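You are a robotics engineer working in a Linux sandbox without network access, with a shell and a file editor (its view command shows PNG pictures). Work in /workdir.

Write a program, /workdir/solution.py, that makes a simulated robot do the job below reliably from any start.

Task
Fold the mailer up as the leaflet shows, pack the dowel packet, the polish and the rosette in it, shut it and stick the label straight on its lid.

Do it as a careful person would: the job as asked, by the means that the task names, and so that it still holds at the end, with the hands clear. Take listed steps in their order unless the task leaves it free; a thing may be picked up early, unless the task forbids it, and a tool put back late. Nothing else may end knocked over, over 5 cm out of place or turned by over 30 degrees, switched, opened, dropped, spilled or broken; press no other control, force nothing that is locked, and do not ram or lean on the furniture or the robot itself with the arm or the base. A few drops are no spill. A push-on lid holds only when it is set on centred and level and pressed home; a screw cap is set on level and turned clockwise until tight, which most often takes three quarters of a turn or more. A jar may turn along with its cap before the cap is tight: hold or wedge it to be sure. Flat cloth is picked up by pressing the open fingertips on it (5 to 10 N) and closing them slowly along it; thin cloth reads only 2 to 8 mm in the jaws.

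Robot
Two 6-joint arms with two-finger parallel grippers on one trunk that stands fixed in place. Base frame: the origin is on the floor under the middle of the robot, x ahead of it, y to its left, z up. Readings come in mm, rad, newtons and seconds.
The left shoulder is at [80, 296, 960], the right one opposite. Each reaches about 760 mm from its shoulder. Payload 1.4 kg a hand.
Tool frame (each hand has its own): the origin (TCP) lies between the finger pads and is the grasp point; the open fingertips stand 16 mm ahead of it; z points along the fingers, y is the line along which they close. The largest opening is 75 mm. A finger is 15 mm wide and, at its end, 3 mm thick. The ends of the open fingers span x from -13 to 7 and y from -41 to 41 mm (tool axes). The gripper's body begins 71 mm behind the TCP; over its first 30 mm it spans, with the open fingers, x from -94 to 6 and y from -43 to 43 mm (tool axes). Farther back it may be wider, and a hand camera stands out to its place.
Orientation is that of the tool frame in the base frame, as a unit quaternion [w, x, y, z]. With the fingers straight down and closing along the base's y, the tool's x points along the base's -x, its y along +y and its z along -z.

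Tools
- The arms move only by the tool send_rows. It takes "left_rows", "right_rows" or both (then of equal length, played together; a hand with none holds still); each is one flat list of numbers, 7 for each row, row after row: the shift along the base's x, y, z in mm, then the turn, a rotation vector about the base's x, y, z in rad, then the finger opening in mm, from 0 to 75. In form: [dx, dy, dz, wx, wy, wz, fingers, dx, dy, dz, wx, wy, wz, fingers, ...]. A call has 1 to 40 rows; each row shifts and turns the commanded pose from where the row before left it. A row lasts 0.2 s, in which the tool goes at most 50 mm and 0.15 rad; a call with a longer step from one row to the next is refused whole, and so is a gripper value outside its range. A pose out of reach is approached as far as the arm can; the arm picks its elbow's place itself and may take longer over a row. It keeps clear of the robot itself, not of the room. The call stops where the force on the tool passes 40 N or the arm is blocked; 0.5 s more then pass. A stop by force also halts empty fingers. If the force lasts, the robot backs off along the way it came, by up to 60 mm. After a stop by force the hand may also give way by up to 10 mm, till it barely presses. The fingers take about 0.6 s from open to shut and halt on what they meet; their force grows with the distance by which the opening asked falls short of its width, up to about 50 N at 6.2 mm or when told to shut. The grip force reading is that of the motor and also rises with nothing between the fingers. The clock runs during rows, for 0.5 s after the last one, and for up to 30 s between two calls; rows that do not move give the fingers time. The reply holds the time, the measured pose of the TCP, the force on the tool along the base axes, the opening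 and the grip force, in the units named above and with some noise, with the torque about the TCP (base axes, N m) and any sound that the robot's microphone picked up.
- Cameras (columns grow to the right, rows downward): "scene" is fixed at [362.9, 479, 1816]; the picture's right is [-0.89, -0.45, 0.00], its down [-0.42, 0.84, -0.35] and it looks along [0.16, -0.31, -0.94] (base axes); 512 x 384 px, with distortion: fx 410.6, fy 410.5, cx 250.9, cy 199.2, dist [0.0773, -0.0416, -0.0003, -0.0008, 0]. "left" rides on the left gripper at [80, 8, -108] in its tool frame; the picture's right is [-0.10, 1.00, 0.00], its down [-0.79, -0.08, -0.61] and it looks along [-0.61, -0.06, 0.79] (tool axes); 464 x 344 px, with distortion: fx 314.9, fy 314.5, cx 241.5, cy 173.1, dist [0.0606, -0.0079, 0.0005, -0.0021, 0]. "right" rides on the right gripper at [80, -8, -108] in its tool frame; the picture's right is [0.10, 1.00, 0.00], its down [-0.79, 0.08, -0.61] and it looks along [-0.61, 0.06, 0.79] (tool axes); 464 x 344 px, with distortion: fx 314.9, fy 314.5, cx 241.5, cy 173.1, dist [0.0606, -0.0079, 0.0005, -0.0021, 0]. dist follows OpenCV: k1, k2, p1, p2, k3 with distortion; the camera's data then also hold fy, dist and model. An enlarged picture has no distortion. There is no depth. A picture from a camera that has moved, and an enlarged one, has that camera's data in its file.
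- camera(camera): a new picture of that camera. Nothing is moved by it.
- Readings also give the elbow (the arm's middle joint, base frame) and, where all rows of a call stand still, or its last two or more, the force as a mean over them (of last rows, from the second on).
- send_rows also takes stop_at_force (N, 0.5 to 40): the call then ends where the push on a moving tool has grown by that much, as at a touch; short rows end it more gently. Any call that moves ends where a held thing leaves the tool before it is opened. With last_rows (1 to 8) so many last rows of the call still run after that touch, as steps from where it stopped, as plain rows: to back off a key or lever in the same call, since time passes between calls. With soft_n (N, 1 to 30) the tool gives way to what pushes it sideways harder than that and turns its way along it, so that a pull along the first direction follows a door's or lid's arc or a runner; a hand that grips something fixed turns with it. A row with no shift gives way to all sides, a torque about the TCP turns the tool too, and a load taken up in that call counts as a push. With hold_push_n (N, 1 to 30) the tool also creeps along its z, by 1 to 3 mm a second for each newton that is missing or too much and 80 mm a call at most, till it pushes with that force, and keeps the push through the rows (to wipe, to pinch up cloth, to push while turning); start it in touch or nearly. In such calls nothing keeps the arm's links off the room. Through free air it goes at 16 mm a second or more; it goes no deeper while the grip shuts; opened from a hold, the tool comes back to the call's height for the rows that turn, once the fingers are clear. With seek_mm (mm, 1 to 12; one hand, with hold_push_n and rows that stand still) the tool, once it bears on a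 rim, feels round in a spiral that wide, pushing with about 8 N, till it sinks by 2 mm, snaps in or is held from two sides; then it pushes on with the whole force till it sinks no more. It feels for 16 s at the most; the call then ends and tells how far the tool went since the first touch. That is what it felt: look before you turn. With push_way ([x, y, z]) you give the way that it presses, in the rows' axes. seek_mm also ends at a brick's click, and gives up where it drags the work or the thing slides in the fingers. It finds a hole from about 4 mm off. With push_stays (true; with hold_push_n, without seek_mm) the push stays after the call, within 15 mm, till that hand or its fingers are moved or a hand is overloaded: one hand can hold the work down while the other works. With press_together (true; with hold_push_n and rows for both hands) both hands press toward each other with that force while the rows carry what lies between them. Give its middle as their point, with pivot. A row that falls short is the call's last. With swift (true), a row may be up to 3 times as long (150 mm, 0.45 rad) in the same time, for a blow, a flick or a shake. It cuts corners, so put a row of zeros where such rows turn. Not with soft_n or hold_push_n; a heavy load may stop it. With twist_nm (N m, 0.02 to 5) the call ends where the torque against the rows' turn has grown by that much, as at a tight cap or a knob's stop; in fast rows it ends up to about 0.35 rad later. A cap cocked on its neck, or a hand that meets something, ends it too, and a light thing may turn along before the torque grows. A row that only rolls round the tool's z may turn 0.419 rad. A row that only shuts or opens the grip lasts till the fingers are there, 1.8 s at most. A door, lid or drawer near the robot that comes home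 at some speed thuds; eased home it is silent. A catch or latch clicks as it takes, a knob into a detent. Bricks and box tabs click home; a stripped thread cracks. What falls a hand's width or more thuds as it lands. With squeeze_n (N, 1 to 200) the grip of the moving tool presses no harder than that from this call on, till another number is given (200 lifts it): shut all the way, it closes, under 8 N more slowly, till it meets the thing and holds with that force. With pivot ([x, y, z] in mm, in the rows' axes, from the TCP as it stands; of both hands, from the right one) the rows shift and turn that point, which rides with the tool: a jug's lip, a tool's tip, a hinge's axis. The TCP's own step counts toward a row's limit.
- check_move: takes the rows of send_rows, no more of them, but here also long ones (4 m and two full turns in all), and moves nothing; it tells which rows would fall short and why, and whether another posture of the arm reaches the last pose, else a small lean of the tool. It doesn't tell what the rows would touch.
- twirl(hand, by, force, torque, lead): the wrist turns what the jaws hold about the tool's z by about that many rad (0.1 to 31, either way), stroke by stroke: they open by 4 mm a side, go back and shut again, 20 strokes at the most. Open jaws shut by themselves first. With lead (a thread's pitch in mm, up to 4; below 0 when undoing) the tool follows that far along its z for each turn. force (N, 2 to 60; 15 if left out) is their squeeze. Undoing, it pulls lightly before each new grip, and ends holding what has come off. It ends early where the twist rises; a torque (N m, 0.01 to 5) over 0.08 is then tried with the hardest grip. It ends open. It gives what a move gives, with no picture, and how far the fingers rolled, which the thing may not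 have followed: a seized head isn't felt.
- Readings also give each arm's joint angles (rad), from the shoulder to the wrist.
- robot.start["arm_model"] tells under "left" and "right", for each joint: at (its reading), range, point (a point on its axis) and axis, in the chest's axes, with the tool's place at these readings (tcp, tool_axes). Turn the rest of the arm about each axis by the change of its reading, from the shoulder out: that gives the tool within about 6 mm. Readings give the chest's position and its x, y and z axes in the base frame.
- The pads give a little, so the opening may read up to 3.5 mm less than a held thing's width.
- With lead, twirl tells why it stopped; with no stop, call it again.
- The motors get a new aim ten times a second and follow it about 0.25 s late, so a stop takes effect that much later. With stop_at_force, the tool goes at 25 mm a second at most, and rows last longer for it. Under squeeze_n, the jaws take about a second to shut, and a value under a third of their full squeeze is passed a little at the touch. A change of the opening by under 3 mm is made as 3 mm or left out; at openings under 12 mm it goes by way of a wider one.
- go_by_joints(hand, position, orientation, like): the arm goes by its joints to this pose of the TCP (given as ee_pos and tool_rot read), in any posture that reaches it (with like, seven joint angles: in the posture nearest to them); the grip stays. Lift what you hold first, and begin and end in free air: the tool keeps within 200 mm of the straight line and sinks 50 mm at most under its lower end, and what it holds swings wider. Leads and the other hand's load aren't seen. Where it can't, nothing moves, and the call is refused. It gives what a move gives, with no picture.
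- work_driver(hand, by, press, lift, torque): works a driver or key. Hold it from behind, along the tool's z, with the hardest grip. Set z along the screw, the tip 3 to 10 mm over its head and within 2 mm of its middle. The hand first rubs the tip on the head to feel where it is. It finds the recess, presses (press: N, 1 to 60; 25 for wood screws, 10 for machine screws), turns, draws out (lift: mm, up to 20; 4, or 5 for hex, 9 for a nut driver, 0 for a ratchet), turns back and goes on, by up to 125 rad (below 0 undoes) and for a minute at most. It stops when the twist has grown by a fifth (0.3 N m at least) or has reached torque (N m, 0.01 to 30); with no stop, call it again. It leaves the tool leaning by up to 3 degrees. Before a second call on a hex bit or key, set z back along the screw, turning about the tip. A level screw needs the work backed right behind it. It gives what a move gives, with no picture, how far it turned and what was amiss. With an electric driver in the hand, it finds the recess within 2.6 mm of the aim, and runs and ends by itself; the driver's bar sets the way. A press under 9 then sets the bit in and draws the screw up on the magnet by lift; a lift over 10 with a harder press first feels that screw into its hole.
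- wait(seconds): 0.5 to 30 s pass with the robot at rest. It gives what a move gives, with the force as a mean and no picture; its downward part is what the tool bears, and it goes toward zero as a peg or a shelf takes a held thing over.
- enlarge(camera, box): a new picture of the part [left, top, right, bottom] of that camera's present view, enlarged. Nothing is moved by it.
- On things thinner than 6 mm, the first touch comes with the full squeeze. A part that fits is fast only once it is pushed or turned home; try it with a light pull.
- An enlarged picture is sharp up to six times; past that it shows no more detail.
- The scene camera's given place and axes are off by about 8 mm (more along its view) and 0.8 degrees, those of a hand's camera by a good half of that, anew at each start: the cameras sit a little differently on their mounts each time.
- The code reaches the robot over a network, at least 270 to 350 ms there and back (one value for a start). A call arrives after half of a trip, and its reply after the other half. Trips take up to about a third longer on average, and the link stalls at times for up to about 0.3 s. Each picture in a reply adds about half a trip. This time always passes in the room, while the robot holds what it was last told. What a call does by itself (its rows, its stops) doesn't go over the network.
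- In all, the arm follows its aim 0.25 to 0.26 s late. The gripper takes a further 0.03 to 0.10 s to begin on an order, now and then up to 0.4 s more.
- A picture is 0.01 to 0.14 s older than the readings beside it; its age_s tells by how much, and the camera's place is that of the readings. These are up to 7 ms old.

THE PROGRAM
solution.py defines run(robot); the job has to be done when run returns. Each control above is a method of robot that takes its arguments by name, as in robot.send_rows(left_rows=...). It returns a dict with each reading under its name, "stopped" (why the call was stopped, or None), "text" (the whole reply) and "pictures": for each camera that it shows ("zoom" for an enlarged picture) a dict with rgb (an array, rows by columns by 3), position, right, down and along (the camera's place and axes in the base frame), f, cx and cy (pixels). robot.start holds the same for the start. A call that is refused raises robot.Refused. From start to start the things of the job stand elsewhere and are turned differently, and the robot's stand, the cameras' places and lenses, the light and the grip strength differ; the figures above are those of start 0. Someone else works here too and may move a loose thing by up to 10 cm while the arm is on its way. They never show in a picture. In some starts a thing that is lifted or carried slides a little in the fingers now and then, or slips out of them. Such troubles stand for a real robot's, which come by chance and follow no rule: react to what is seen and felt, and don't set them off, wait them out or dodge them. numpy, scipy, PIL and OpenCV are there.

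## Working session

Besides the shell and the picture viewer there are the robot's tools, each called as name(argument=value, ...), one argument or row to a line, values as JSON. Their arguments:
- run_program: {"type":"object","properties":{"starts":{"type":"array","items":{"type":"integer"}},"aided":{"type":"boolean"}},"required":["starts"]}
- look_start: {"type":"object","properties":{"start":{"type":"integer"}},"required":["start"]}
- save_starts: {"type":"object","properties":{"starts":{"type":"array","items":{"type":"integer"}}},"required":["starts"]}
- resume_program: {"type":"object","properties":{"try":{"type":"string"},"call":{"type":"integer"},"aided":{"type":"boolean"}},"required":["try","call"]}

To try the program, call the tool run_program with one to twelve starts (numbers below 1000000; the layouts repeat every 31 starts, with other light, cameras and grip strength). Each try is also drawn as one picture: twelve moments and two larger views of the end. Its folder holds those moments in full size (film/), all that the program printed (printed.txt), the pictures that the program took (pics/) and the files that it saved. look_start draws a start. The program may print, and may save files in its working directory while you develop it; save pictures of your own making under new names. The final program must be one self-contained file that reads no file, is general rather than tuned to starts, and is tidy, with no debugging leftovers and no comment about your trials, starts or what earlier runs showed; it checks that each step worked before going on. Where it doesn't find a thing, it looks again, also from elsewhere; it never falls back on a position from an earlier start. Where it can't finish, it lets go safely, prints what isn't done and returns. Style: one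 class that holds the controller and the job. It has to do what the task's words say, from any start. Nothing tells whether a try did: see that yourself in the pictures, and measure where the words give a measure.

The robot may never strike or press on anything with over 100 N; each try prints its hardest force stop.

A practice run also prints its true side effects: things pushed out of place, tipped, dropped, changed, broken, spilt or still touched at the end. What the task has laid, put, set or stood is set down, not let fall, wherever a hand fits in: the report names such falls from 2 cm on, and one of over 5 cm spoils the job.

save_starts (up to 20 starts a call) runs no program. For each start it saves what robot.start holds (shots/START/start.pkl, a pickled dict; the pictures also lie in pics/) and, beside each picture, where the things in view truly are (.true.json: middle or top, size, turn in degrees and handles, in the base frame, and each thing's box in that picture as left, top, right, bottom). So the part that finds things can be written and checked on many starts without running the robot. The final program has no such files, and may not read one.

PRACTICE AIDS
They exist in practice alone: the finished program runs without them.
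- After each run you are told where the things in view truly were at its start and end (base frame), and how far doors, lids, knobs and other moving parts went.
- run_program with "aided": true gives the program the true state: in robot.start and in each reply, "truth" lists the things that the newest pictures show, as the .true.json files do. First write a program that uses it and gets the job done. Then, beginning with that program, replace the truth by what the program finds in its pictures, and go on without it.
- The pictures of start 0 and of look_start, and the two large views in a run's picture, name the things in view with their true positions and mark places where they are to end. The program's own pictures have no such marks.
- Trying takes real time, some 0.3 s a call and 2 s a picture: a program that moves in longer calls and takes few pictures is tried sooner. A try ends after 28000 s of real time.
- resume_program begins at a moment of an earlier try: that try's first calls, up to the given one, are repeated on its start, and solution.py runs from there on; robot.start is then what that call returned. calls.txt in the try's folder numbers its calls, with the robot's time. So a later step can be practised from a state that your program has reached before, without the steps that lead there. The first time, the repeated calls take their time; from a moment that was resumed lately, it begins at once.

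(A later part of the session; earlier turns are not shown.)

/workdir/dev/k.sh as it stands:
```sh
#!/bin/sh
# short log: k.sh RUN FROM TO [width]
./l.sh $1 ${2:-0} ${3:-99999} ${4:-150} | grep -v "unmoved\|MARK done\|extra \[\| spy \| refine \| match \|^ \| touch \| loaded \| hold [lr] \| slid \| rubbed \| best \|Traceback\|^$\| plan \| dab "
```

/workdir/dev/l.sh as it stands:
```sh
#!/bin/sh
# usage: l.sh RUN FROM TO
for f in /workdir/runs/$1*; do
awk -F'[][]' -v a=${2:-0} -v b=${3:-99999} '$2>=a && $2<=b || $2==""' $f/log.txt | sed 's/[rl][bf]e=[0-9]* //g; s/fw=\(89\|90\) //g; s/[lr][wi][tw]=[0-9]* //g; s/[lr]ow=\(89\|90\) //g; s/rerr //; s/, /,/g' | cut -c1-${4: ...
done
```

```bash
cd /workdir/dev; tail -n 12 ../runs/099_start51/log.txt | grep -A1 "File" | tail -n 4 | cut -c1-150; tail -n 12 ../runs/099_start64/log.txt | grep -A1 "File" | tail -n 4 | cut -c1-150; ./k.sh 099_start51 700 760 190; ./k.sh 099_start64 170 300 190
```

```text
    held = 2 * reach(OTHER[hand], work["holds"]) if work["holds"] else 2
--
  File "/workdir/dev/job.py", line 1674, in reach
    few = few[((np.arange(41) + self.rng.random()) / 41 * len(few)).astype(int)]
    held = 2 * reach(OTHER[hand], work["holds"]) if work["holds"] else 2
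--
  File "/workdir/dev/job.py", line 1674, in reach
    few = few[((np.arange(41) + self.rng.random()) / 41 * len(few)).astype(int)]
[711] seen [403.4,63.4,-450.3] fw=88 bw=87 l=23 low=54 | true fw=88 rw=0 l=20 t=0 (([403.0,71.0,743.0],-90.0),([399.0,71.0,741.0],-90.0)) 6.2
[711] MARK roll the right outer wall t 2344.4
[711] fold roll the left outer wall None
[714] target [433.4,33.4,-97.8] -106.3 ('right',3,[433.0,33.0,-458.0],[27.0,-53.0,38.0])
[727] seen [431.4,34.7,-457.5] bw=88 l=23 low=54 | true  (([431.0,42.0,743.0],-97.0),([427.0,42.0,741.0],-97.0)) 0.9
[727] MARK relocated t 2415.3
[727] fold roll the left outer wall -35.8
[728] target [476.4,34.7,-427.5] -130.2 ('right',5,[476.0,35.0,-428.0],[90.0,-14.0,40.0])
[741] seen [473.4,33.6,-427.4] bw=88 l=22 low=53 | true bw=88 low=51 l=20 t=0 (([474.0,43.0,743.0],-67.0),([470.0,41.0,741.0],-67.0)) 3.2
[741] MARK relocated t 2475.7
[741] fold turn in the left front ear None
[743] target [413.4,48.6,-112.4] -214.4 ('right',7,[413.0,49.0,-472.0],[90.0,-14.0,40.0])
[755] seen [412.5,51.9,-472.1] bw=88 l=23 low=54 | true  (([412.0,58.0,743.0],-112.0),([408.0,60.0,741.0],-112.0)) 0.9
[755] MARK relocated t 2547.2
[755] fold turn in the left front ear None
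IndexError: index 0 is out of bounds for axis 0 with size 0
[170] target [485.7,137.1,358.6] 30.1 ('left',5,[486.0,137.0,-1.0],[15.0,12.0,179.0])
[183] seen [482.7,143.8,-1.4] fw=20 bw=86 l=22 lbe=-6 rbe=-8 | true lbe=-8 (([499.0,147.0,743.0],-1.0),([499.0,143.0,741.0],-1.0)) 0.9
[183] MARK relocated t 601.5
[183] fold raise the front wall -0.5
[210] peek lbe=-8 fw=135 bw=85 l=19 t=0 | in ([505.0,178.0,743.0],10.0)
[220] seen [489.3,174.7,9.8] fw=77 bw=43 l=73 | true lbe=-8 fw=77 bw=85 l=19 t=0 (([505.0,178.0,743.0],10.0),([506.0,174.0,742.0],10.0)) 12.9
[220] MARK raise the front wall t 707.1
[220] fold raise the front wall 8.9
[232] seen [501.7,181.6,1.8] fw=77 bw=43 l=70 | true lbe=-8 lw=0 (([518.0,185.0,743.0],2.0),([518.0,181.0,742.0],2.0)) 2.9
[232] fold raise the front wall 6.0
[254] peek lfe=-14 lbe=-8 fw=143 lw=0 bw=84 l=18 t=0 | in ([518.0,189.0,743.0],3.0)
[261] seen [503.0,185.3,2.4] fw=84 bw=44 l=68 lw=76 | true lfe=-1 lbe=-8 fw=84 lw=0 bw=84 l=18 t=0 (([519.0,189.0,743.0],3.0),([520.0,185.0,742.0],3.0)) 8.2
[261] MARK raise the front wall t 850.2
[261] fold turn in the left back ear -42.6
[261] fold turn in the left front ear 3.7
[283] peek lbe=-8 fw=80 lw=0 bw=84 l=18 t=0 | in ([519.0,189.0,743.0],3.0)
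[292] seen [503.1,185.3,2.4] fw=78 bw=44 l=69 lw=75 | true lbe=-8 fw=78 lw=0 bw=84 l=18 t=0 (([520.0,189.0,743.0],3.0),([520.0,185.0,741.0],3.0)) 9.5
[292] MARK turn in the left front ear t 950.7
[292] fold turn in the left back ear -46.0
[292] fold turn in the right back ear None
[292] fold turn in the right front ear None
IndexError: index 0 is out of bounds for axis 0 with size 0
```

```bash
cd /workdir/dev; wc src/*.py; cat /workdir/solution.py; ls /workdir | head -50
```

```text
   474   3242  21333 src/10_head.py
   390   2705  22393 src/20_arm.py
   254   1942  15528 src/30_vision.py
   153   1161   9547 src/40_find.py
   156   1159  10236 src/45_inspect.py
   279   2393  19156 src/50_plan.py
   340   3283  23240 src/60_fold.py
   337   2010  17959 src/70_do.py
   306   1631  15610 src/80_job.py
  2689  19526 155002 total
import os
os.environ['OMP_NUM_THREADS']=os.environ['OPENBLAS_NUM_THREADS']='1'
import sys
sys.path.insert(0,'/workdir/dev')
from wrap import *
def run(robot):
    b=Dev(robot);b.quorum=lambda t:6 if t<700 else 8 if t<1500 else 10
    b.go_on(0,cap=4300,most=5)
dev
pics
runs
shots
solution.py
start0
state
```

```bash
cd /workdir/dev; cat src/10_head.py; cat src/60_fold.py
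```

```text
"""Fold a mailer from its flat blank, pack three things in it, shut it and label it.

Units are mm, N and degrees; joint angles are in rad. Poses are those of the true fingertips. The box's own frame
has its origin under the middle of the base, x to the right of the box, y toward the lid and z up.
"""
import re
from collections import Counter
from functools import partial
from itertools import product

import cv2
import numpy as np
from scipy.ndimage import distance_transform_edt, map_coordinates, uniform_filter1d
from scipy.optimize import least_squares
from scipy.sparse import csr_matrix
from scipy.sparse.csgraph import dijkstra
from scipy.spatial import cKDTree
from scipy.spatial.distance import cdist
from scipy.spatial.transform import Rotation

TABLE = 740.0
CARD = 3.0
X, Y, Z = np.eye(3)
MIDDLE = np.array([450.0, 150.0, TABLE])

# How far ahead the robot's stand reaches: for its hands, for raised card, and for flat card, which fits under its plate.
STAND = (182.0, 150.0, 110.0)
SIDES = {"left": -1, "right": 1}
OTHER = {"left": "right", "right": "left"}
JOINTS = [0, 1, 3, 4, 5, 6]
TIP = np.array([-1.0, 0.0, 16.0])
DOWN = np.diag([-1.0, 1.0, -1.0])
FRICTION = np.radians([0.36, 1.45, 0.95, 0.85, 0.9, 0.78])
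# Spread of the commanded pose (shift, turn) and of the joints' friction: at first, and what each move adds.
DOUBT = np.r_[[3.0] * 3, [0.008] * 3, 0.25 * FRICTION]
DRIFT = np.r_[[0.25] * 3, [0.0004] * 3, 0.015 * FRICTION]
DEADBAND = np.radians([0.05, 0.05, 0.07, 0.1, 0.1, 0.3])
PLAY = np.radians([0.2, 0.08, 0.05, 0.06, 0.1, 0.09])
STIFFNESS = np.array([80e3, 80e3, 80e3, 11e3, 11e3, 11e3])
# An arm counts as blocked if its command lies much farther off than this.
MOST_LAG = 134.0
# Spread of an arm's errors: joint zeros, foot shift and tilt, camera shift and turn, sag, link lengths.
ARM_ERRORS = np.r_[0.015, 0.03, 0.03, 0.04, 0.04, 0.05, [10.0] * 3, 0.006, 0.012, 0.005, [4.5] * 3, [0.007] * 3,
                   0.002, 0.002, 0.01, [3.0] * 4]
ARM_USUAL = np.r_[np.zeros(10), -0.022, np.zeros(10), -5, 0, -2, -3]

# Balls that cover a hand, from the fingertips back: x, y, z from the tips, the finger they ride on, radius.
HAND = np.array([(x, s * y, z, s, r) for x, y, z, r in
                 [(0, 1, -5, 6), (-1, 2, -17, 7), (-13, 2, -20, 7), (-4, 5, -38, 10), (-24, 5, -40, 10),
                  (-7, 9, -60, 13), (-30, 9, -60, 13), (-50, 9, -66, 13),
                  (-10, 12, -80, 15), (-44, 12, -80, 15), (-78, 12, -82, 15)] for s in (-1, 1)]
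                + [(x, y, -101, 0, 17) for x in (-9, -44, -78) for y in (-40, -14, 14, 40)]
                + [(-44, 0, -140, 0, 36), (-44, 0, -182, 0, 38), (8, 0, -135, 0, 14), (35, 0, -133, 0, 13),
                   (58, 0, -130, 0, 13), (84, 0, -127, 0, 26)], float)
# Points along the four edges of a finger, from the tip of its pad.
FINGER = np.array([(x, y, -back) for back in np.arange(0, 56, 1.5)
                   for x in (7, -7 - 0.75 * back) for y in (0, np.interp(back, (0, 2, 28, 58), (1.5, 3, 7, 19)))])
# Balls along the links: link, part of its length, offset toward the wrist's motor, radius.
ARM = [(2, 1.0, 64, 44), (2, 0.5, 14, 44), (1, 1.0, 0, 46), (1, 0.8, 0, 42), (1, 0.6, 0, 46), (1, 0.4, 0, 52),
       (1, 0.2, 0, 54), (1, 0.0, 0, 56), (0, 0.6, 0, 60), (0, 0.25, 0, 60)]
RADII = np.r_[HAND[:, 4], [ball[3] for ball in ARM]]
UPPER_ARM = len(RADII) - 2
# How much nearer each ball may come to the card and the table while the fingers work on them.
TOUCH = np.r_[[60] * 6, [16] * 16, np.zeros(len(RADII) - 22)]

# The blank's right half: parent, a point on the hinge, the way out from the hinge, outline.
HALF_BLANK = {
    "base": (None, (0, -51.6), (0, 1), [(0, -51.6), (93.2, -51.6), (93.2, 51.6), (0, 51.6)]),
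    "front wall": ("base", (0, -51.6), (0, -1),
                   [(0, -93), (5.2, -94.4), (9.1, -98.2), (10.5, -103.8), (89.7, -103.8), (89.7, -51.6), (0, -51.6)]),
    "back wall": ("base", (0, 51.6), (0, 1), [(0, 51.6), (89.7, 51.6), (89.7, 104.6), (0, 104.6)]),
    "lid": ("back wall", (0, 104.6), (0, 1), [(0, 104.6), (81.5, 104.6), (81.5, 204), (0, 204)]),
    "tuck": ("lid", (0, 204), (0, 1),
             [(0, 204), (77, 204), (77, 229.5), (75.6, 237), (70.7, 245.3), (63, 250.2), (55, 251.7), (0, 251.7)]),
    "front ear": ("front wall", (89.7, -72), (1, 0),
                  [(89.7, -101.8), (111, -100.4), (135.5, -85.8), (135.5, -58.3), (131.5, -54), (89.7, -54)]),
    "back ear": ("back wall", (89.7, 72), (1, 0),
                 [(89.7, 54.7), (131.5, 54.7), (135.7, 58.5), (135.7, 86), (111, 100.6), (89.7, 102.3)]),
    "wing": ("lid", (81.5, 137), (1, 0), [(81.5, 107), (88.5, 108.3), (96.5, 112), (104.5, 118.5), (112, 127.5),
                                          (125.4, 149.5), (125.4, 182.5), (81.5, 197.5)]),
    "outer wall": ("base", (93.2, 0), (1, 0),
                   [(93.2, -51.6), (100, -52.6), (146.2, -52.6), (146.2, 52.4), (100, 52.4), (93.2, 51.6)]),
    "wall top": ("outer wall", (146.2, 0), (1, 0), [(146.2, -48.8), (153.15, -48.4), (153.15, 48.4), (146.2, 48.8)]),
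    "inner wall": ("wall top", (153.15, 0), (1, 0), [(153.15, -48.4), (202, -45.7), (202, -9), (204.4, -8),
                                                     (204.4, 8), (202, 9), (202, 45.7), (153.15, 48.4)]),
}
# For some panels: the last one in their row, the row's length, and how far out it is pushed once it stands upright.
ROWS = {"front wall": ("front wall", 52.2, 39), "back wall": ("tuck", 200.1, 80), "base": ("tuck", 303.3, 80),
        "left outer wall": ("left inner wall", 108.8, 84), "right outer wall": ("right inner wall", 108.8, 84)}
LID_FLAPS = ("tuck", "left wing", "right wing")
SLOT = (83.6, 88.0, 10.7)
# A crease gives way at this moment for each mm of its length, and keeps a share of the angle beyond its give.
CREASE, KEEPS, GIVE = 0.75, 0.64, 14.0
CLAMP = 26.0
BALANCE = np.array([0.0, 52.0, 0.0])

# The things to pack: length, width (0 if round), height.
THINGS = {"dowel packet": (56, 36, 20), "polish": (45, 0, 18), "rosette": (42, 0, 18)}
SPOTS = {"dowel packet": (0, -15), "polish": (39, 22), "rosette": (-39, 22)}
LABEL = (60.0, 80.0)
# Where the label's middle goes, and how far it stands out from the fingertips that hold it.
LABEL_SPOT = np.array([25.0, 2.0, 56.0])
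OVERHANG = 66.0
FEEDER = (120.0, 118.0, 75.0)
# How an edge shows: against what is not card, against other card, or by the dashes of its cut flutes.
BARE, SHADE, FLUTES = range(3)
CELL = 4.0
GRID = np.stack(np.meshgrid(np.arange(120, 1000, CELL), np.arange(-680, 760, CELL), [TABLE], indexing="ij"), -1)[:, :, 0]


def vec(*a):
    return np.array(a, float)


def unit(v):
    return v / np.linalg.norm(v, axis=-1, keepdims=True)


def exp(v):
    return cv2.Rodrigues(np.asarray(v, float))[0]


def log(R):
    w = 0.5 * vec(R[2, 1] - R[1, 2], R[0, 2] - R[2, 0], R[1, 0] - R[0, 1])
    s, c = np.linalg.norm(w), 0.5 * (np.trace(R) - 1)
    if s < 1e-4:
        return w if c > 0 else cv2.Rodrigues(R)[0].ravel()
    return w * np.arctan2(s, c) / s


def turn(axis, degrees):
    return exp(np.asarray(axis) * np.radians(degrees))


def cos(degrees):
    return np.cos(np.radians(degrees))


def sin(degrees):
    return np.sin(np.radians(degrees))


def heading(v):
    return np.degrees(np.arctan2(v[1], v[0]))


def wrap(degrees, period=360):
    return (degrees + period / 2) % period - period / 2


def cross(a, b):
    return np.stack([a[..., 1] * b[..., 2] - a[..., 2] * b[..., 1], a[..., 2] * b[..., 0] - a[..., 0] * b[..., 2],
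                     a[..., 0] * b[..., 1] - a[..., 1] * b[..., 0]], -1)


def dot(a, b):
    return (a * b).sum(-1)


def tool_axes(along, across):
    """Axes of a hand whose fingers point one way and close as nearly as they can along another."""
    z = unit(np.asarray(along, float))
    y = unit(across - z * (z @ across))
    return np.array([cross(y, z), y, z]).T


def pusher(push, tilt, lean, flip):
    """Axes of a hand that closes along a level way; its tips tilt ahead along that way and lean to its left."""
    tilted = turn(cross(Z, push), -tilt)
    return tool_axes(tilted @ turn(push, lean) @ -Z, flip * tilted @ push)


def grip_pose(foot, heading, lean):
    """Where the fingertips are, and the hand's axes, when it grips a thing that stands at a place."""
    R = turn(Z, heading) @ pusher(X, 0, lean, -1)
    return foot + 13 * Z + 6 * R[:, 2], R


def leaning(rng, most, count):
    """Random axes of a hand that points down or leans by up to so much."""
    angles = rng.uniform((0, 0, -180), (360, most, 180), (count, 3))
    return Rotation.from_euler("ZYZ", angles, degrees=True).as_matrix() @ DOWN


def levers(tcp, R, points, axes):
    """How far the hand's weight hangs out from the shoulder, the elbow and the wrist."""
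    return cross(tcp + R @ vec(-40, 0, -120) - points[1:4], axes[1:4])[:, 2]


def line(a, b, step):
    """Postures along the straight way from one to another."""
    n = int(np.abs((b - a) * [1.3, 1.3, 1.1, 0.8, 0.8, 0.6]).max() / step) + 1
    return a + (b - a) * (np.arange(n)[:, None] + 1) / n


def camera_axes(pic):
    u, _, vt = np.linalg.svd(np.array([pic["right"], pic["down"], pic["along"]], float).T)
    return u @ vt


def pixel(d, pic):
    """Pixels of points given in the camera's own axes."""
    z = np.maximum(d[..., 2], 1.0)
    x, y = d[..., 0] / z, d[..., 1] / z
    k = pic.get("dist", np.zeros(5))
    r2 = np.minimum(x * x + y * y, 2.0)
    m = 1 + k[0] * r2 + k[1] * r2 * r2
    return np.stack([pic["f"] * (x * m + 2 * k[2] * x * y + k[3] * (r2 + 2 * x * x)) + pic["cx"],
                     pic.get("fy", pic["f"]) * (y * m + k[2] * (r2 + 2 * y * y) + 2 * k[3] * x * y) + pic["cy"]], -1)


def project(points, pic):
    return pixel((points - pic["at"]) @ pic["R"], pic)


def rays(uv, pic):
    """Unit rays through pixels, in the base frame."""
    d = np.zeros(np.shape(uv)[:-1] + (3,)) + Z
    for _ in range(4):
        d[..., :2] += (uv - pixel(d, pic)) / pic["f"]
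    return unit(d) @ pic["R"].T


def sample(image, uv, outside=0.0):
    return map_coordinates(image, np.moveaxis(uv[..., ::-1], -1, 0), order=1, cval=outside)


def on_plane(uv, pic, z):
    """Where the rays through pixels meet a level plane."""
    d = rays(np.asarray(uv, float), pic)
    return pic["at"] + d * ((z - pic["at"][2]) / np.minimum(d[..., 2], -1e-3))[..., None]


def blobs(mask):
    """Outlines of the separate parts of a mask."""
    found = cv2.findContours(mask.astype(np.uint8), cv2.RETR_EXTERNAL, cv2.CHAIN_APPROX_NONE)[0]
    return [contour[:, 0] for contour in found if len(contour) > 12]


def filled(shape, polygon):
    return cv2.fillPoly(np.zeros(shape, np.uint8), [np.round(polygon).astype(np.int32)], 1) > 0


def hull(points):
    return cv2.convexHull(np.asarray(points, np.float32))[:, 0]


def block(middle, size, yaw=0.0):
    """Points through a box, or a disc if it has no width, that stands at a place on the table."""
    length, width, height = size
    if width:
        plan = np.array(list(product(*(np.linspace(-a / 2, a / 2, int(a / 10) + 2) for a in (length, width)))))
    else:
        plan = np.array([(r * cos(a), r * sin(a)) for r in (length / 5, length / 2) for a in range(0, 360, 20)])
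    points = [np.c_[plan, np.full(len(plan), z)] for z in np.linspace(0, height, int(height / 12) + 2)]
    return np.concatenate(points) @ turn(Z, yaw).T + vec(middle[0], middle[1], TABLE)


def disc(radius):
    return cv2.getStructuringElement(cv2.MORPH_ELLIPSE, (2 * radius + 1,) * 2)


def blank_panels():
    """Each panel's hinge, its map (4 pixels a mm), and points over its face and along its rim."""
    panels = {}
    for part, (parent, hinge, way, outline) in HALF_BLANK.items():
        outline = np.array(outline, float)
        if way[0] == 0:
            layouts = [(part, parent, 1, np.r_[outline, outline[::-1] * [-1, 1]])]
        else:
            layouts = [(f"{side} {part}", parent if parent in panels else f"{side} {parent}", s, outline[::s] * [s, 1])
                       for side, s in SIDES.items()]
        for name, mother, s, polygon in layouts:
            polygon = polygon[(polygon[:, 0] != 0) | (part == "front wall") & (polygon[:, 1] < -60)]
            loops = [polygon] + [vec((a, -SLOT[2]), (a, SLOT[2]), (b, SLOT[2]), (b, -SLOT[2]))
                                 for a, b in (SLOT[:2], (-SLOT[1], -SLOT[0])) if part == "base"]
            rim, normals = [], []
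            for loop in loops:
                for a, b in zip(loop, np.roll(loop, -1, 0)):
                    length = np.linalg.norm(b - a)
                    count = int((length - 1) / 4)
                    for u in (np.arange(count) + 0.5) / max(count, 1):
                        rim.append([*(a + (b - a) * (1.5 + u * (length - 3)) / length), CARD / 2])
                        normals.append([(b - a)[1] / length, (a - b)[0] / length, 0])
            corner = polygon.min(0) - 1
            image = np.zeros((4 * (np.ptp(polygon, axis=0) + 2)).astype(int)[::-1], np.uint8)
            cv2.fillPoly(image, [np.round(4 * (loop - corner)).astype(np.int32) for loop in loops], 1)
            face = np.argwhere(image[14::28, 14::28])[:, ::-1] * 7 + 3.5 + corner
            out = vec(s * way[0], way[1], 0)
            panels[name] = dict(parent=mother, hinge=vec(s * hinge[0], hinge[1], CARD / 2), out=out, axis=cross(out, Z),
                                corner=corner, map=image, rim=np.array(rim), normals=np.array(normals),
                                points=np.r_[rim, np.c_[face, np.full(len(face), CARD / 2)]],
                                chain=[name] + (panels[mother]["chain"] if mother else []))
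            reach = (polygon - panels[name]["hinge"][:2]) @ out[:2]
            panels[name]["moment"] = CREASE * np.ptp(polygon[reach < 1] @ cross(out, Z)[:2])
    return panels


def over(name, points):
    """Which points, given in the flat blank's frame, lie over or under a panel."""
    panel = PANELS[name]
    size = np.array(panel["map"].shape[::-1])
    u, v = np.clip(4 * (points[:, :2] - panel["corner"]) + 0.5, 0, size - 1).astype(int).T
    return panel["map"][v, u] > 0


PANELS = blank_panels()
NAMES = list(PANELS)
# All points along the panels' rims: their panels, their ways out, and which lie on a cut, not on a crease.
RIM, OUTWARD = (np.concatenate([PANELS[name][key] for name in NAMES]) for key in ("rim", "normals"))
OWNER = np.repeat(np.arange(len(NAMES)), [len(PANELS[name]["rim"]) for name in NAMES])
CUT = ~np.any([over(name, RIM + 0.7 * OUTWARD) for name in NAMES], 0)
# The panel of each of the card's points.
SOURCE = np.repeat(np.arange(len(NAMES)), [len(PANELS[name]["points"]) for name in NAMES])
# For each crease, the panels that it carries.
RIDES = {name: np.array([name in PANELS[other]["chain"] for other in NAMES]) for name in NAMES}


def panel_frames(angles):
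    """For each panel, the turn and shift that take it from the flat blank to its folded place."""
    frames = {}
    for name, panel in PANELS.items():
        R, t = frames.get(panel["parent"], (np.eye(3), 0 * Z))
< truncated lines 324-602 >
...el that bears it, which gives way a little."""
        panel, rest, wall = PANELS[name], angles[name], PANELS[name]["parent"]
        point, inward = vec(panel["hinge"][0], along, 0) + reach * panel["out"], -PANELS[wall]["out"]
        way = []
        for angle in np.linspace(rest, top, 10):
            give = np.interp(angle - rest, (0, 15), (0, 1)) * np.interp(angle, (20, 90, 150), gives)
            folds = {name: angle, wall: angles[wall] + give}
            R = tool_axes(-panel["out"] * cos(slope) - Z * sin(slope), inward) @ turn(Z, roll)
            R = turn(cross(panel["out"], inward), np.interp(angle, (30, 130), veer)) @ R
            tip, normal = touching({**angles, **folds}, name, point, R, 0)
            way.append(stop(tip, R, 0, folds, normal * spring(name, rest, angle) / lever))
        first = way[0]
        outside = first["tip"] + 10 * (panel["out"] * sin(rest) - inward * cos(rest))
        return [stop(outside - back * first["R"][:, 2], first["R"]) for back in (55, 0)] + way

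    @staticmethod
    def flap_choices(slopes, veers):
        return [(abs(slope - slopes[2]) / 15 + abs(veer[0] - veers[0][0]) / 10 + (roll % 180 > 0), slope, veer, roll)
                for slope, veer, roll in product(slopes, veers, range(0, 360, 45))]

    def ear_work(self, angles, name):
        script = partial(self.flap_way, angles, name, 158, 1.05 * PANELS[name]["hinge"][1], 31, 31, (6, 0, -10))
        choices = self.flap_choices((30, 42, 55, 70), ((0, 0), (0, 30), (-20, -20), (-20, 10), (15, 35)))
        return self.lay_out(angles, [name], script, choices, self.presses(self.base_area() + self.side_areas(angles)))

    def wing_work(self, angles, name):
        """The fingers come from the front and begin on the wing's edge, for the lid yields first to a push nearer in."""
        script = partial(self.flap_way, angles, name, 163, 149, 31, 26, (10, 0, -17))
        choices = self.flap_choices((15, 23, 31, 42), ((42, 42), (42, 25), (52, 52), (35, 55), (32, 32)))
        cards = [card_points({**pushed_back(angles), name: angle}) for angle in np.linspace(angles[name], 163, 10)]
        return dict(self.lay_out(angles, [name], script, choices), holds=self.clear_of([self.clamps(SIDES, True)], cards))

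    def roll_work(self, angles, side):
        """One finger raises a creased side wall and backs it, while the other pushes its inner part over and down."""
        s, names = SIDES[side], [f"{side} {part}" for part in ("outer wall", "wall top", "inner wall")]
        outer, top, inner = (angles[name] for name in names)
        # The two upper creases' angles, the pad's distance from the last one, the hand's least tilt, the push.
        steps = [*np.linspace((top, inner, 38, 10, 0), (80, 70, 43, 10, 2.2), 6),
                 (76, 86, 38, 5, 2.4), (68, 104, 32, 0, 2.4), (64, 116, 27, 0, 2.4)]

        def script(across, flatter, lean, flip):
            way, steep = [], np.interp(top + inner, (55, 80), (60, 50)) - flatter
            for angle in np.linspace(outer - 3, 89, 5):
                R = pusher(-s * X, np.interp(angle, (40, 80), (45, steep)), lean, flip)
                pad, normal = touching({**angles, names[0]: angle}, names[0], vec(s * 133, across, 0), R, -flip)
                way.append(stop(pad + flip * 37 * R[:, 1], R, 74, {names[0]: angle}, normal * (angle - outer) / 35))
            for *folds, reach, least, push in steps:
                folds, point = dict(zip(names, (89, *folds))), vec(s * (153 + reach), across, 0)
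                x, _, z = placed({**angles, **folds}, names[2], point)
                slant = max(least, heading((96 - s * x, z - 41)))
                R = pusher(-s * X, slant, lean, flip)
                pad, normal = touching({**angles, **folds}, names[2], point, R, flip)
                opening = (max(95 - s * pad[0], 0) + 1) / cos(slant)
                way.append(stop(pad - flip * opening / 2 * R[:, 1], R, opening, folds, normal * push - 2 * s * X))
            first = way[0]
            start = [stop(first["tip"] + 8 * s * X - back * first["R"][:, 2], first["R"], 74) for back in (50, 0)]
            return start + way + [stop(way[-1]["tip"] - 55 * R[:, 2], R, 24, folds)]

        choices = [(lean / 10 + abs(y) / 12 + flatter / 2, y, flatter, -s * lean, flip) for y, flatter, lean, flip in
                   product((-24, -12, 0, 12), (0, 5), (5, 15, 25, 35), (1, -1))]
        return self.lay_out(angles, row_and_ears(side), script, choices, self.presses(self.base_area((-10 * s, -70 * s))),
                            *[self.clamps([OTHER[side]])] * int(locked(angles, OTHER[side])))

    def tuck_work(self, angles, top):
        """While the other hand holds the lid, the shut fingers push the tuck round, at first by its edge."""
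        rest = angles["tuck"]

        def script(across, tilt, lean, flip):
            R, way = pusher(Y, tilt, lean, flip), []
            for angle in np.linspace(rest, top, 9):
                tip, normal = touching({**angles, "tuck": angle}, "tuck", vec(across, 237, 0), R, 0)
                way.append(stop(tip, R, 0, {"tuck": angle}, normal * spring("tuck", rest, angle) / 23))
            outside = way[0]["tip"] - 10 * unit(way[0]["force"])
            return [stop(outside + back * (Z - 0.4 * R[:, 2]), R) for back in (35, 0)] + way

        choices = [(abs(lean) / 10 + abs(across) / 20 + abs(tilt - 35) / 4, across, tilt, lean, flip) for across, tilt, lean, flip in
                   product((-30, 0, 30), (20, 28, 35, 45), (-30, -15, 0, 15, 30), (1, -1))]
        return self.lay_out(angles, ["tuck"], script, choices, self.clamps(lid=panel_frames(angles)["lid"]))

    def enter_work(self, angles):
        """With the mailer propped, the fingers straddle the tuck's crease, squeeze it past the front wall and press the lid home."""
        lid, tuck = angles["lid"], angles["tuck"]
        seat = np.clip(lid + 12, 40, 50)
        # The lid's and the tuck's angles, the front pad's distance from their crease, the tilt, the jaws' slack, the push.
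        marks = [(lid, tuck, 29.5, 0, 2, 0, 0), ((lid + seat) / 2, tuck + 31, 33, 0, 5.3, 1.1, -2.1),
                 (seat + 4, 65, 38.5, 2, 0.4, -0.6, -1.2), (seat + 5.5, 108, 33.5, seat - 2, 3.8, 1.8, -1.2),
                 *((angle, 108, 33.5, angle - 1.5, 3.8, 1.9, -1.4) for angle in (seat / 2 + 32, 60, 71))]

        def script(across, least, most, lean, flip):
            way, corner = [], -7 * abs(sin(lean))
            for *folds, reach, tilt, slack, ahead, up in marks:
                folds, R = dict(zip(("lid", "tuck"), folds)), pusher(Y, np.clip(tilt, least, most), lean, flip)
                frames, closing = panel_frames({**angles, **folds}), flip * R[:, 1]
                (top, on_top), (front, on_front) = frames["lid"], frames["tuck"]
                pad = front @ vec(across, 204 + reach, 0) + on_front
                opening = min((on_top - pad) @ top[:, 2] / (closing @ top[:, 2]) + slack, 73)
                way.append(stop(pad + opening / 2 * closing + corner * R[:, 2], R, opening, folds, vec(0, ahead, up)))
            back = (pad + opening * closing - on_top) @ top
            for *folds, tilt, opening, share in [(74, 102, 50, 38, 0.5), (77, 100, 38, 44, 1), (84, 95, 28, 52, 1),
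                                                 (91, 90, 25, 52, 1)]:
                folds, R = dict(zip(("lid", "tuck"), folds)), pusher(Y, tilt, lean, flip)
                tip = placed({**angles, **folds}, "lid", back + share * (vec(across, 184, 0) - back))
                way.append(stop(tip + R @ vec(0, -flip * opening / 2, corner), R, opening, folds, vec(0, -0.6, -3)))
            return [stop(way[0]["tip"] + height * Z, pusher(Y, max(tilt, least), lean, flip), way[0]["opening"])
                    for height, tilt in ((45, 12), (18, 0))] + way

        choices = [(lean ** 2 / 40 + least / 2 + (70 - most) / 2, 0, least, most, lean, flip)
                   for least, most, lean, flip in product((0, 10), (70, 62, 55), (-20, -10, 0, 10, 20), (1, -1))]
        return self.lay_out(angles, ["lid", "front wall"], script, choices, self.props())

    def home_work(self, angles):
        """Both fingertips press the lid home near its front edge."""
        def script(across, tilt, flip):
            R, way = pusher(X, 0, tilt, flip), []
            for angle, push in zip(np.linspace(angles["lid"] - 2, 91, 5), (0, 3, 4, 4, 6)):
                tip = placed({**angles, "lid": angle}, "lid", vec(across, 184, 0)) + sole(R) * Z
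                way.append(stop(tip, R, 28, {"lid": angle}, -push * Z))
            return [stop(way[0]["tip"] + height * Z, R, 28) for height in (45, 10)] + way

        choices = [(abs(tilt) / 10 + abs(across) / 10, across, tilt, flip)
                   for across, tilt, flip in product((-25, 0, 25), range(-45, 46, 15), (1, -1))]
        return self.lay_out(angles, ["lid"], script, choices)

    def grips(self, name):
        """Headings and leans in which the right hand can take a thing off the table, with their room to spare."""
        thing, (length, width, _) = self.things[name], THINGS[name]
        found = np.array(list(product(thing["yaw"] + np.arange(0, 360, 90 if width else 15), range(10, 61, 5))))
        tips, Rs = (np.array(part) for part in zip(*(grip_pose(thing["middle"] * [1, 1, 0] + TABLE * Z, *grip) for grip in found)))
        q, slack = self.solve("right", np.stack([tips, tips + 70 * Z], 1), Rs[:, None])
        self.map_room(without=name)
        gaps = self.gaps(self.balls("right", q, 72.0), *self.surroundings("right")[:2]) + 9 * (np.arange(len(RADII)) < 6)
        self.map_room()
        spare = np.minimum(gaps.min((1, 2)), 60 * slack.min(1) - 3)
        return found[spare > 2], np.minimum(spare[spare > 2], 10)

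    def pack_work(self, angles, name):
        """The right hand, leaning away from the lid, sets a thing down in the tray, clear of what is packed."""
        (length, width, height), (grips, spare), rng = THINGS[name], self.grips(name), np.random.default_rng(2)
        if not len(grips):
            raise Failure(f"the {name} is out of reach")
        card, packed = cKDTree(card_points(angles)), cKDTree(np.concatenate([[1e3 * Z], *self.packed.values()]))

        def script(x, y, heading, lean, grip, yaw):
            tip, R = grip_pose(vec(x, y, CARD + 1 + length / 2 * abs(sin(lean - grip[1]))), heading, lean)
            opening = (length if abs(cos(yaw - heading)) > 0.5 or not width else width) + 9
            return [stop(tip + share * (Z - lean / 90 * Y), R, opening) for share in (95, 65, 40, 20, 0)]

        choices = []
        for n in rng.integers(len(grips), size=1500):
            x, y, heading, lean = rng.normal((*SPOTS[name], 0, grips[n, 1]), (6, 5, 12 if width else 20, 8))
            settings = x, y, heading, lean, grips[n], heading + self.things[name]["yaw"] - grips[n, 0]
            way, body = script(*settings), block((x, y), THINGS[name], settings[-1]) + (CARD - TABLE) * Z
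            balls = np.array([s["tip"] + (HAND[:, :3] + np.outer(HAND[:, 3], Y) * s["opening"] / 2) @ s["R"].T for s in way])
            over_floor = balls[..., 2] > 15
            gap = min((card.query(balls)[0] - HAND[:, 4])[over_floor].min(), (packed.query(balls)[0] - HAND[:, 4]).min() + 3,
                      packed.query(body)[0].min(), *(np.r_[70, 49] - body[:, :2].max(0)), *(body[:, :2].min(0) + [70, 46]))
            if gap > 0 and abs(lean - grips[n, 1]) < 16:
                choices.append((20 - 2 * min(gap, 6) - spare[n] / 2 + abs(lean - grips[n, 1]) / 5
                                + np.hypot(*(vec(x, y) - SPOTS[name])) / 4 - 5, *settings))
        if not choices:
            raise Failure(f"there is no room for the {name}")
        return dict(self.lay_out(angles, ["base"], script, sorted(choices, key=lambda choice: choice[0])[:120]), hands={"right": True})

    def peel_way(self, tilt, lean, flip):
        """The fingertips' places on their way round the label's free end and up off the feeder, and the hand's axes."""
        middle, yaw = self.label
        inward = -turn(Z, yaw) @ X
        marks = np.array([(-45, 45), (-30, 0), (0, 0), (3, 9), (9, 24), (15, 38), (21, 52), (21, 85)])
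        return middle + (LABEL[1] / 2 - OVERHANG) * inward + marks @ [inward, Z], pusher(inward, tilt, lean, flip)

    @staticmethod
    def lay_way(side, grip, reach=OVERHANG, aside=0.0, skew=0.0):
        """The label's far edge goes onto the lid, the rest is lowered round that edge, and the open jaws draw back."""
        ahead, R = side * Y, pusher(side * Y, 52, grip[1] + skew, grip[2])
        far = LABEL_SPOT + LABEL[1] / 2 * ahead - aside * cross(Z, ahead)
        tips = [far + reach * (Z * sin(slope) - ahead * cos(slope)) + height * Z
                for slope, height in ((38, 60), (38, 22), (38, 0), (23, 0), (11, 0), (3, 0))]
        opened = tips[-1] + 8 * grip[2] * R[:, 1]
        return [stop(tip, R) for tip in tips] + [stop(opened - back * ahead + up * Z, R, 16)
                                                 for back, up in ((0, 0), (45, 4), (65, 45))]

    def label_grips(self):
        """The grips in which a hand can take the label off its feeder: their drawbacks, their hands and their settings."""
        found = []
        for hand in SIDES:
            around = self.surroundings(hand)[:2]
            for grip in product((44, 52, 60, 68, 76), (-32, -20, -10, 0, 10, 20, 32), (1, -1)):
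                q, slack = self.solve(hand, *self.peel_way(*grip))
                spare = min(self.gaps(self.balls(hand, q, 34.0), *around)[:, 22:].min(), 80 * slack.min() - 4, 10)
                if spare > 0:
                    found.append((10 - spare + abs(grip[0] - 52) / 4 + grip[1] ** 2 / 100, hand, grip))
        return found

    def label_work(self, angles, grips):
        """A hand lays the label on the lid, from the front or from behind, and the other presses on it."""
        if not grips:
            raise Failure("the label is out of reach")
        x, y, z = LABEL_SPOT
        choices = [(drawback, side, grip) for drawback, _, grip in grips for side in (1, -1)]
        hands = {hand: np.repeat([grip[1] == hand for grip in grips], 2) for _, hand, _ in grips}
        holds = self.presses([(x - 22, x + 22, y - 28, y + 28, 0)], z)
        return dict(self.lay_out(angles, ["base"], self.lay_way, choices, holds), hands=hands, unheld=5)

    def dab_work(self, angles, middle):
        """Both fingertips press the label down, from one end to the other."""
        def script(side, lean, flip):
            R = pusher(X, 0, lean, flip)
            tips = [middle + side * y * Y + sole(R) * Z for y in (30, 10, -10, -30)]
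            return [stop(tip, R, 28) for tip in (tips[0] + 45 * Z, *tips, tips[-1] + 45 * Z)]

        choices = [(abs(lean) / 10 + (side < 0), side, lean, flip)
                   for side, lean, flip in product((1, -1), range(-45, 46, 15), (1, -1))]
        return self.lay_out(angles, ["base"], script, choices)
```

```bash
cd /workdir/dev; sed -n 318,474p src/10_head.py
```

```text
def panel_frames(angles):
    """For each panel, the turn and shift that take it from the flat blank to its folded place."""
    frames = {}
    for name, panel in PANELS.items():
        R, t = frames.get(panel["parent"], (np.eye(3), 0 * Z))
        folded = R @ turn(panel["axis"], angles.get(name, 0))
        frames[name] = folded, t + (R - folded) @ panel["hinge"]
    return frames


def card_points(angles):
    return np.concatenate([PANELS[name]["points"] @ R.T + t for name, (R, t) in panel_frames(angles).items()])


def placed(angles, name, point):
    """Where a point of a panel, given in the flat blank's frame, has got to."""
    R, t = panel_frames(angles)[name]
    return R @ point + t


def touching(angles, name, point, R, lead):
    """Where a pad's tip is when its finger touches a panel's face near a point on it, and the way that it pushes.

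    The finger is the one on the side of the tool's y given by lead; with lead 0 the fingers are shut."""
    (axes, shift), face = panel_frames(angles)[name], -1 if point[2] else 1
    finger = np.concatenate([FINGER * [1, side, 1] for side in ([lead] if lead else [1, -1])]) @ R.T @ axes
    depth = (face * finger[over(name, finger + point), 2]).max(initial=0)
    return axes @ (point - face * depth * Z) + shift, face * axes[:, 2]


def sole(R, opening=0.0):
    """How far the fingers' lowest corner lies below the middle of their tips, for one or many sets of axes."""
    return -(np.concatenate([FINGER * [1, s, 1] + s * opening / 2 * Y for s in (1, -1)]) @ R[..., 2, :].T).min(0)


def finger_gap(card, tips, Rs, openings):
    """How near the fingers come to a tree of the card's points, up to 7 mm, in one or many poses."""
    local = np.concatenate([FINGER * [1, s, 1] + np.multiply.outer(openings, [s * Y / 2]) for s in (1, -1)], -2)
    return card.query(tips[..., None, :] + local @ Rs.swapaxes(-1, -2), distance_upper_bound=7)[0].min(-1, initial=7)


def gaps_between(balls, path):
    """How near each ball of an arm, in one or many postures, comes to those of another arm along its path."""
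    distances = [(cdist(other, balls.reshape(-1, 3)) - RADII[:, None]).min(0) for other in path]
    return np.min(distances, 0).reshape(balls.shape[:-1]) - RADII


def limited(v, most):
    return v * min(1, most / (np.linalg.norm(v) + 1e-9))


def span(rest):
    """How far a crease that rests at an angle bends on before it gives way."""
    return max(rest, 0) * (1 / KEEPS - 1) + GIVE


def spring(name, rest, angle):
    """The moment with which a crease resists at an angle."""
    return PANELS[name]["moment"] * np.clip((angle - rest) / span(rest), 0.02, 1)


def sprung(angle):
    """The angle to which a crease springs back from this one."""
    return KEEPS * (angle - GIVE)


def bowed(angles, names, point, push):
    """The angles of the creases between a push on a point and the crease that it works on."""
    panels = {name: PANELS[name] for name in names}
    return {name: angles[name] + span(angles[name]) * min(push * (point - p["hinge"]) @ p["out"] / p["moment"], 1)
            for name, p in panels.items()}


def needed_press(holds, openings, tips, forces):
    """How hard each of some points must be held down, for the mailer neither to slide nor to tip under these pushes.

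    The nearer a point is to a corner of its panel, the more easily the mailer turns round it."""
    radius = 0.8 * ((93.2, 51.6) - np.abs(holds[:, :2])).max(1) + openings / 4 + 3
    twist = np.abs(cross(tips - holds[:, None], forces)[..., 2]) / np.maximum(radius, 1)[:, None]
    press = (forces[:, 2] + (np.linalg.norm(forces[:, :2], axis=1) + twist) / 0.55).max(1)
    for way, edge in ((X, 93.2), (-X, 93.2), (Y, 51.6), (-Y, 51.6)):
        tipping = (forces[:, 2] * (edge - tips @ way) + forces @ way * tips[:, 2]).max()
        lever = edge - holds @ way
        hinged = tipping + forces[:, 2].max() * 60 * (lever < -53) - 65
        press = np.maximum(press, np.where(lever > 0, (tipping - 50) / np.maximum(lever, 1), hinged))
    return press


def side_wall(side, outer, bend):
    """A side wall's three angles, from the first and the sum of the other two."""
    top = np.interp(bend, (0, 75, 180), (0, 72, 86))
    return {f"{side} outer wall": outer, f"{side} wall top": top, f"{side} inner wall": bend - top}


def bend_of(angles, side):
    return angles[f"{side} wall top"] + angles[f"{side} inner wall"]


def row_and_ears(side):
    return [f"{side} {part}" for part in ("outer wall", "back ear", "front ear")]


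def locked(angles, side):
    return angles[f"{side} outer wall"] > 80 and bend_of(angles, side) > 160


def above_table(angles):
    """A back wall that seems to slope down is level; its lid ends just as high."""
    dip = min(angles["back wall"], 0)
    return {**angles, "back wall": angles["back wall"] - dip, "lid": angles["lid"] + 1.35 * dip}


def pushed_back(angles):
    """The folds with an open lid as far back as a hand that reaches under it may push it."""
    return {**angles, "lid": 23} if 23 < angles["lid"] < 50 else angles


def stop(tip, R, opening=0.0, folds=None, force=0 * Z):
    """A pose on a hand's way in the box's frame, with the folds that have changed by then and the push it takes."""
    return dict(tip=tip, R=R, opening=opening, folds=folds or {}, force=force)


def shifted(way, shift):
    return [{**s, "tip": s["tip"] + shift} for s in way]


def fold(name, lay_out, action, *outcomes):
    """A step of the folding: its name, what lays out its work, its action, and the angles that should or may come of it."""
    return name, lay_out, action, outcomes


def cast(origin, directions, frames):
    """The panel that each ray meets first (-1 for none), and how far off."""
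    first, distance = np.full(len(directions), -1), np.full(len(directions), 1e5)
    for name, (R, t) in frames.items():
        o, d = (origin - t) @ R, directions @ R
        far = ((CARD if o[2] > CARD / 2 else 0) - o[2]) / np.where(d[:, 2] == 0, 1e-9, d[:, 2])
        hit = over(name, o + far[:, None] * d) & (far > 0) & (far < distance)
        first[hit], distance[hit] = NAMES.index(name), far[hit]
    return first, distance


def distance(places, place):
    """How far places lie from one; a degree counts as 3 mm."""
    offsets = places - place
    return np.hypot(np.linalg.norm(offsets[..., :2], axis=-1), 3 * wrap(offsets[..., 2]))


def box_frame(place):
    return turn(Z, place[2]), vec(place[0], place[1], TABLE)


class Failure(Exception):
    """A step that could not be done."""
```

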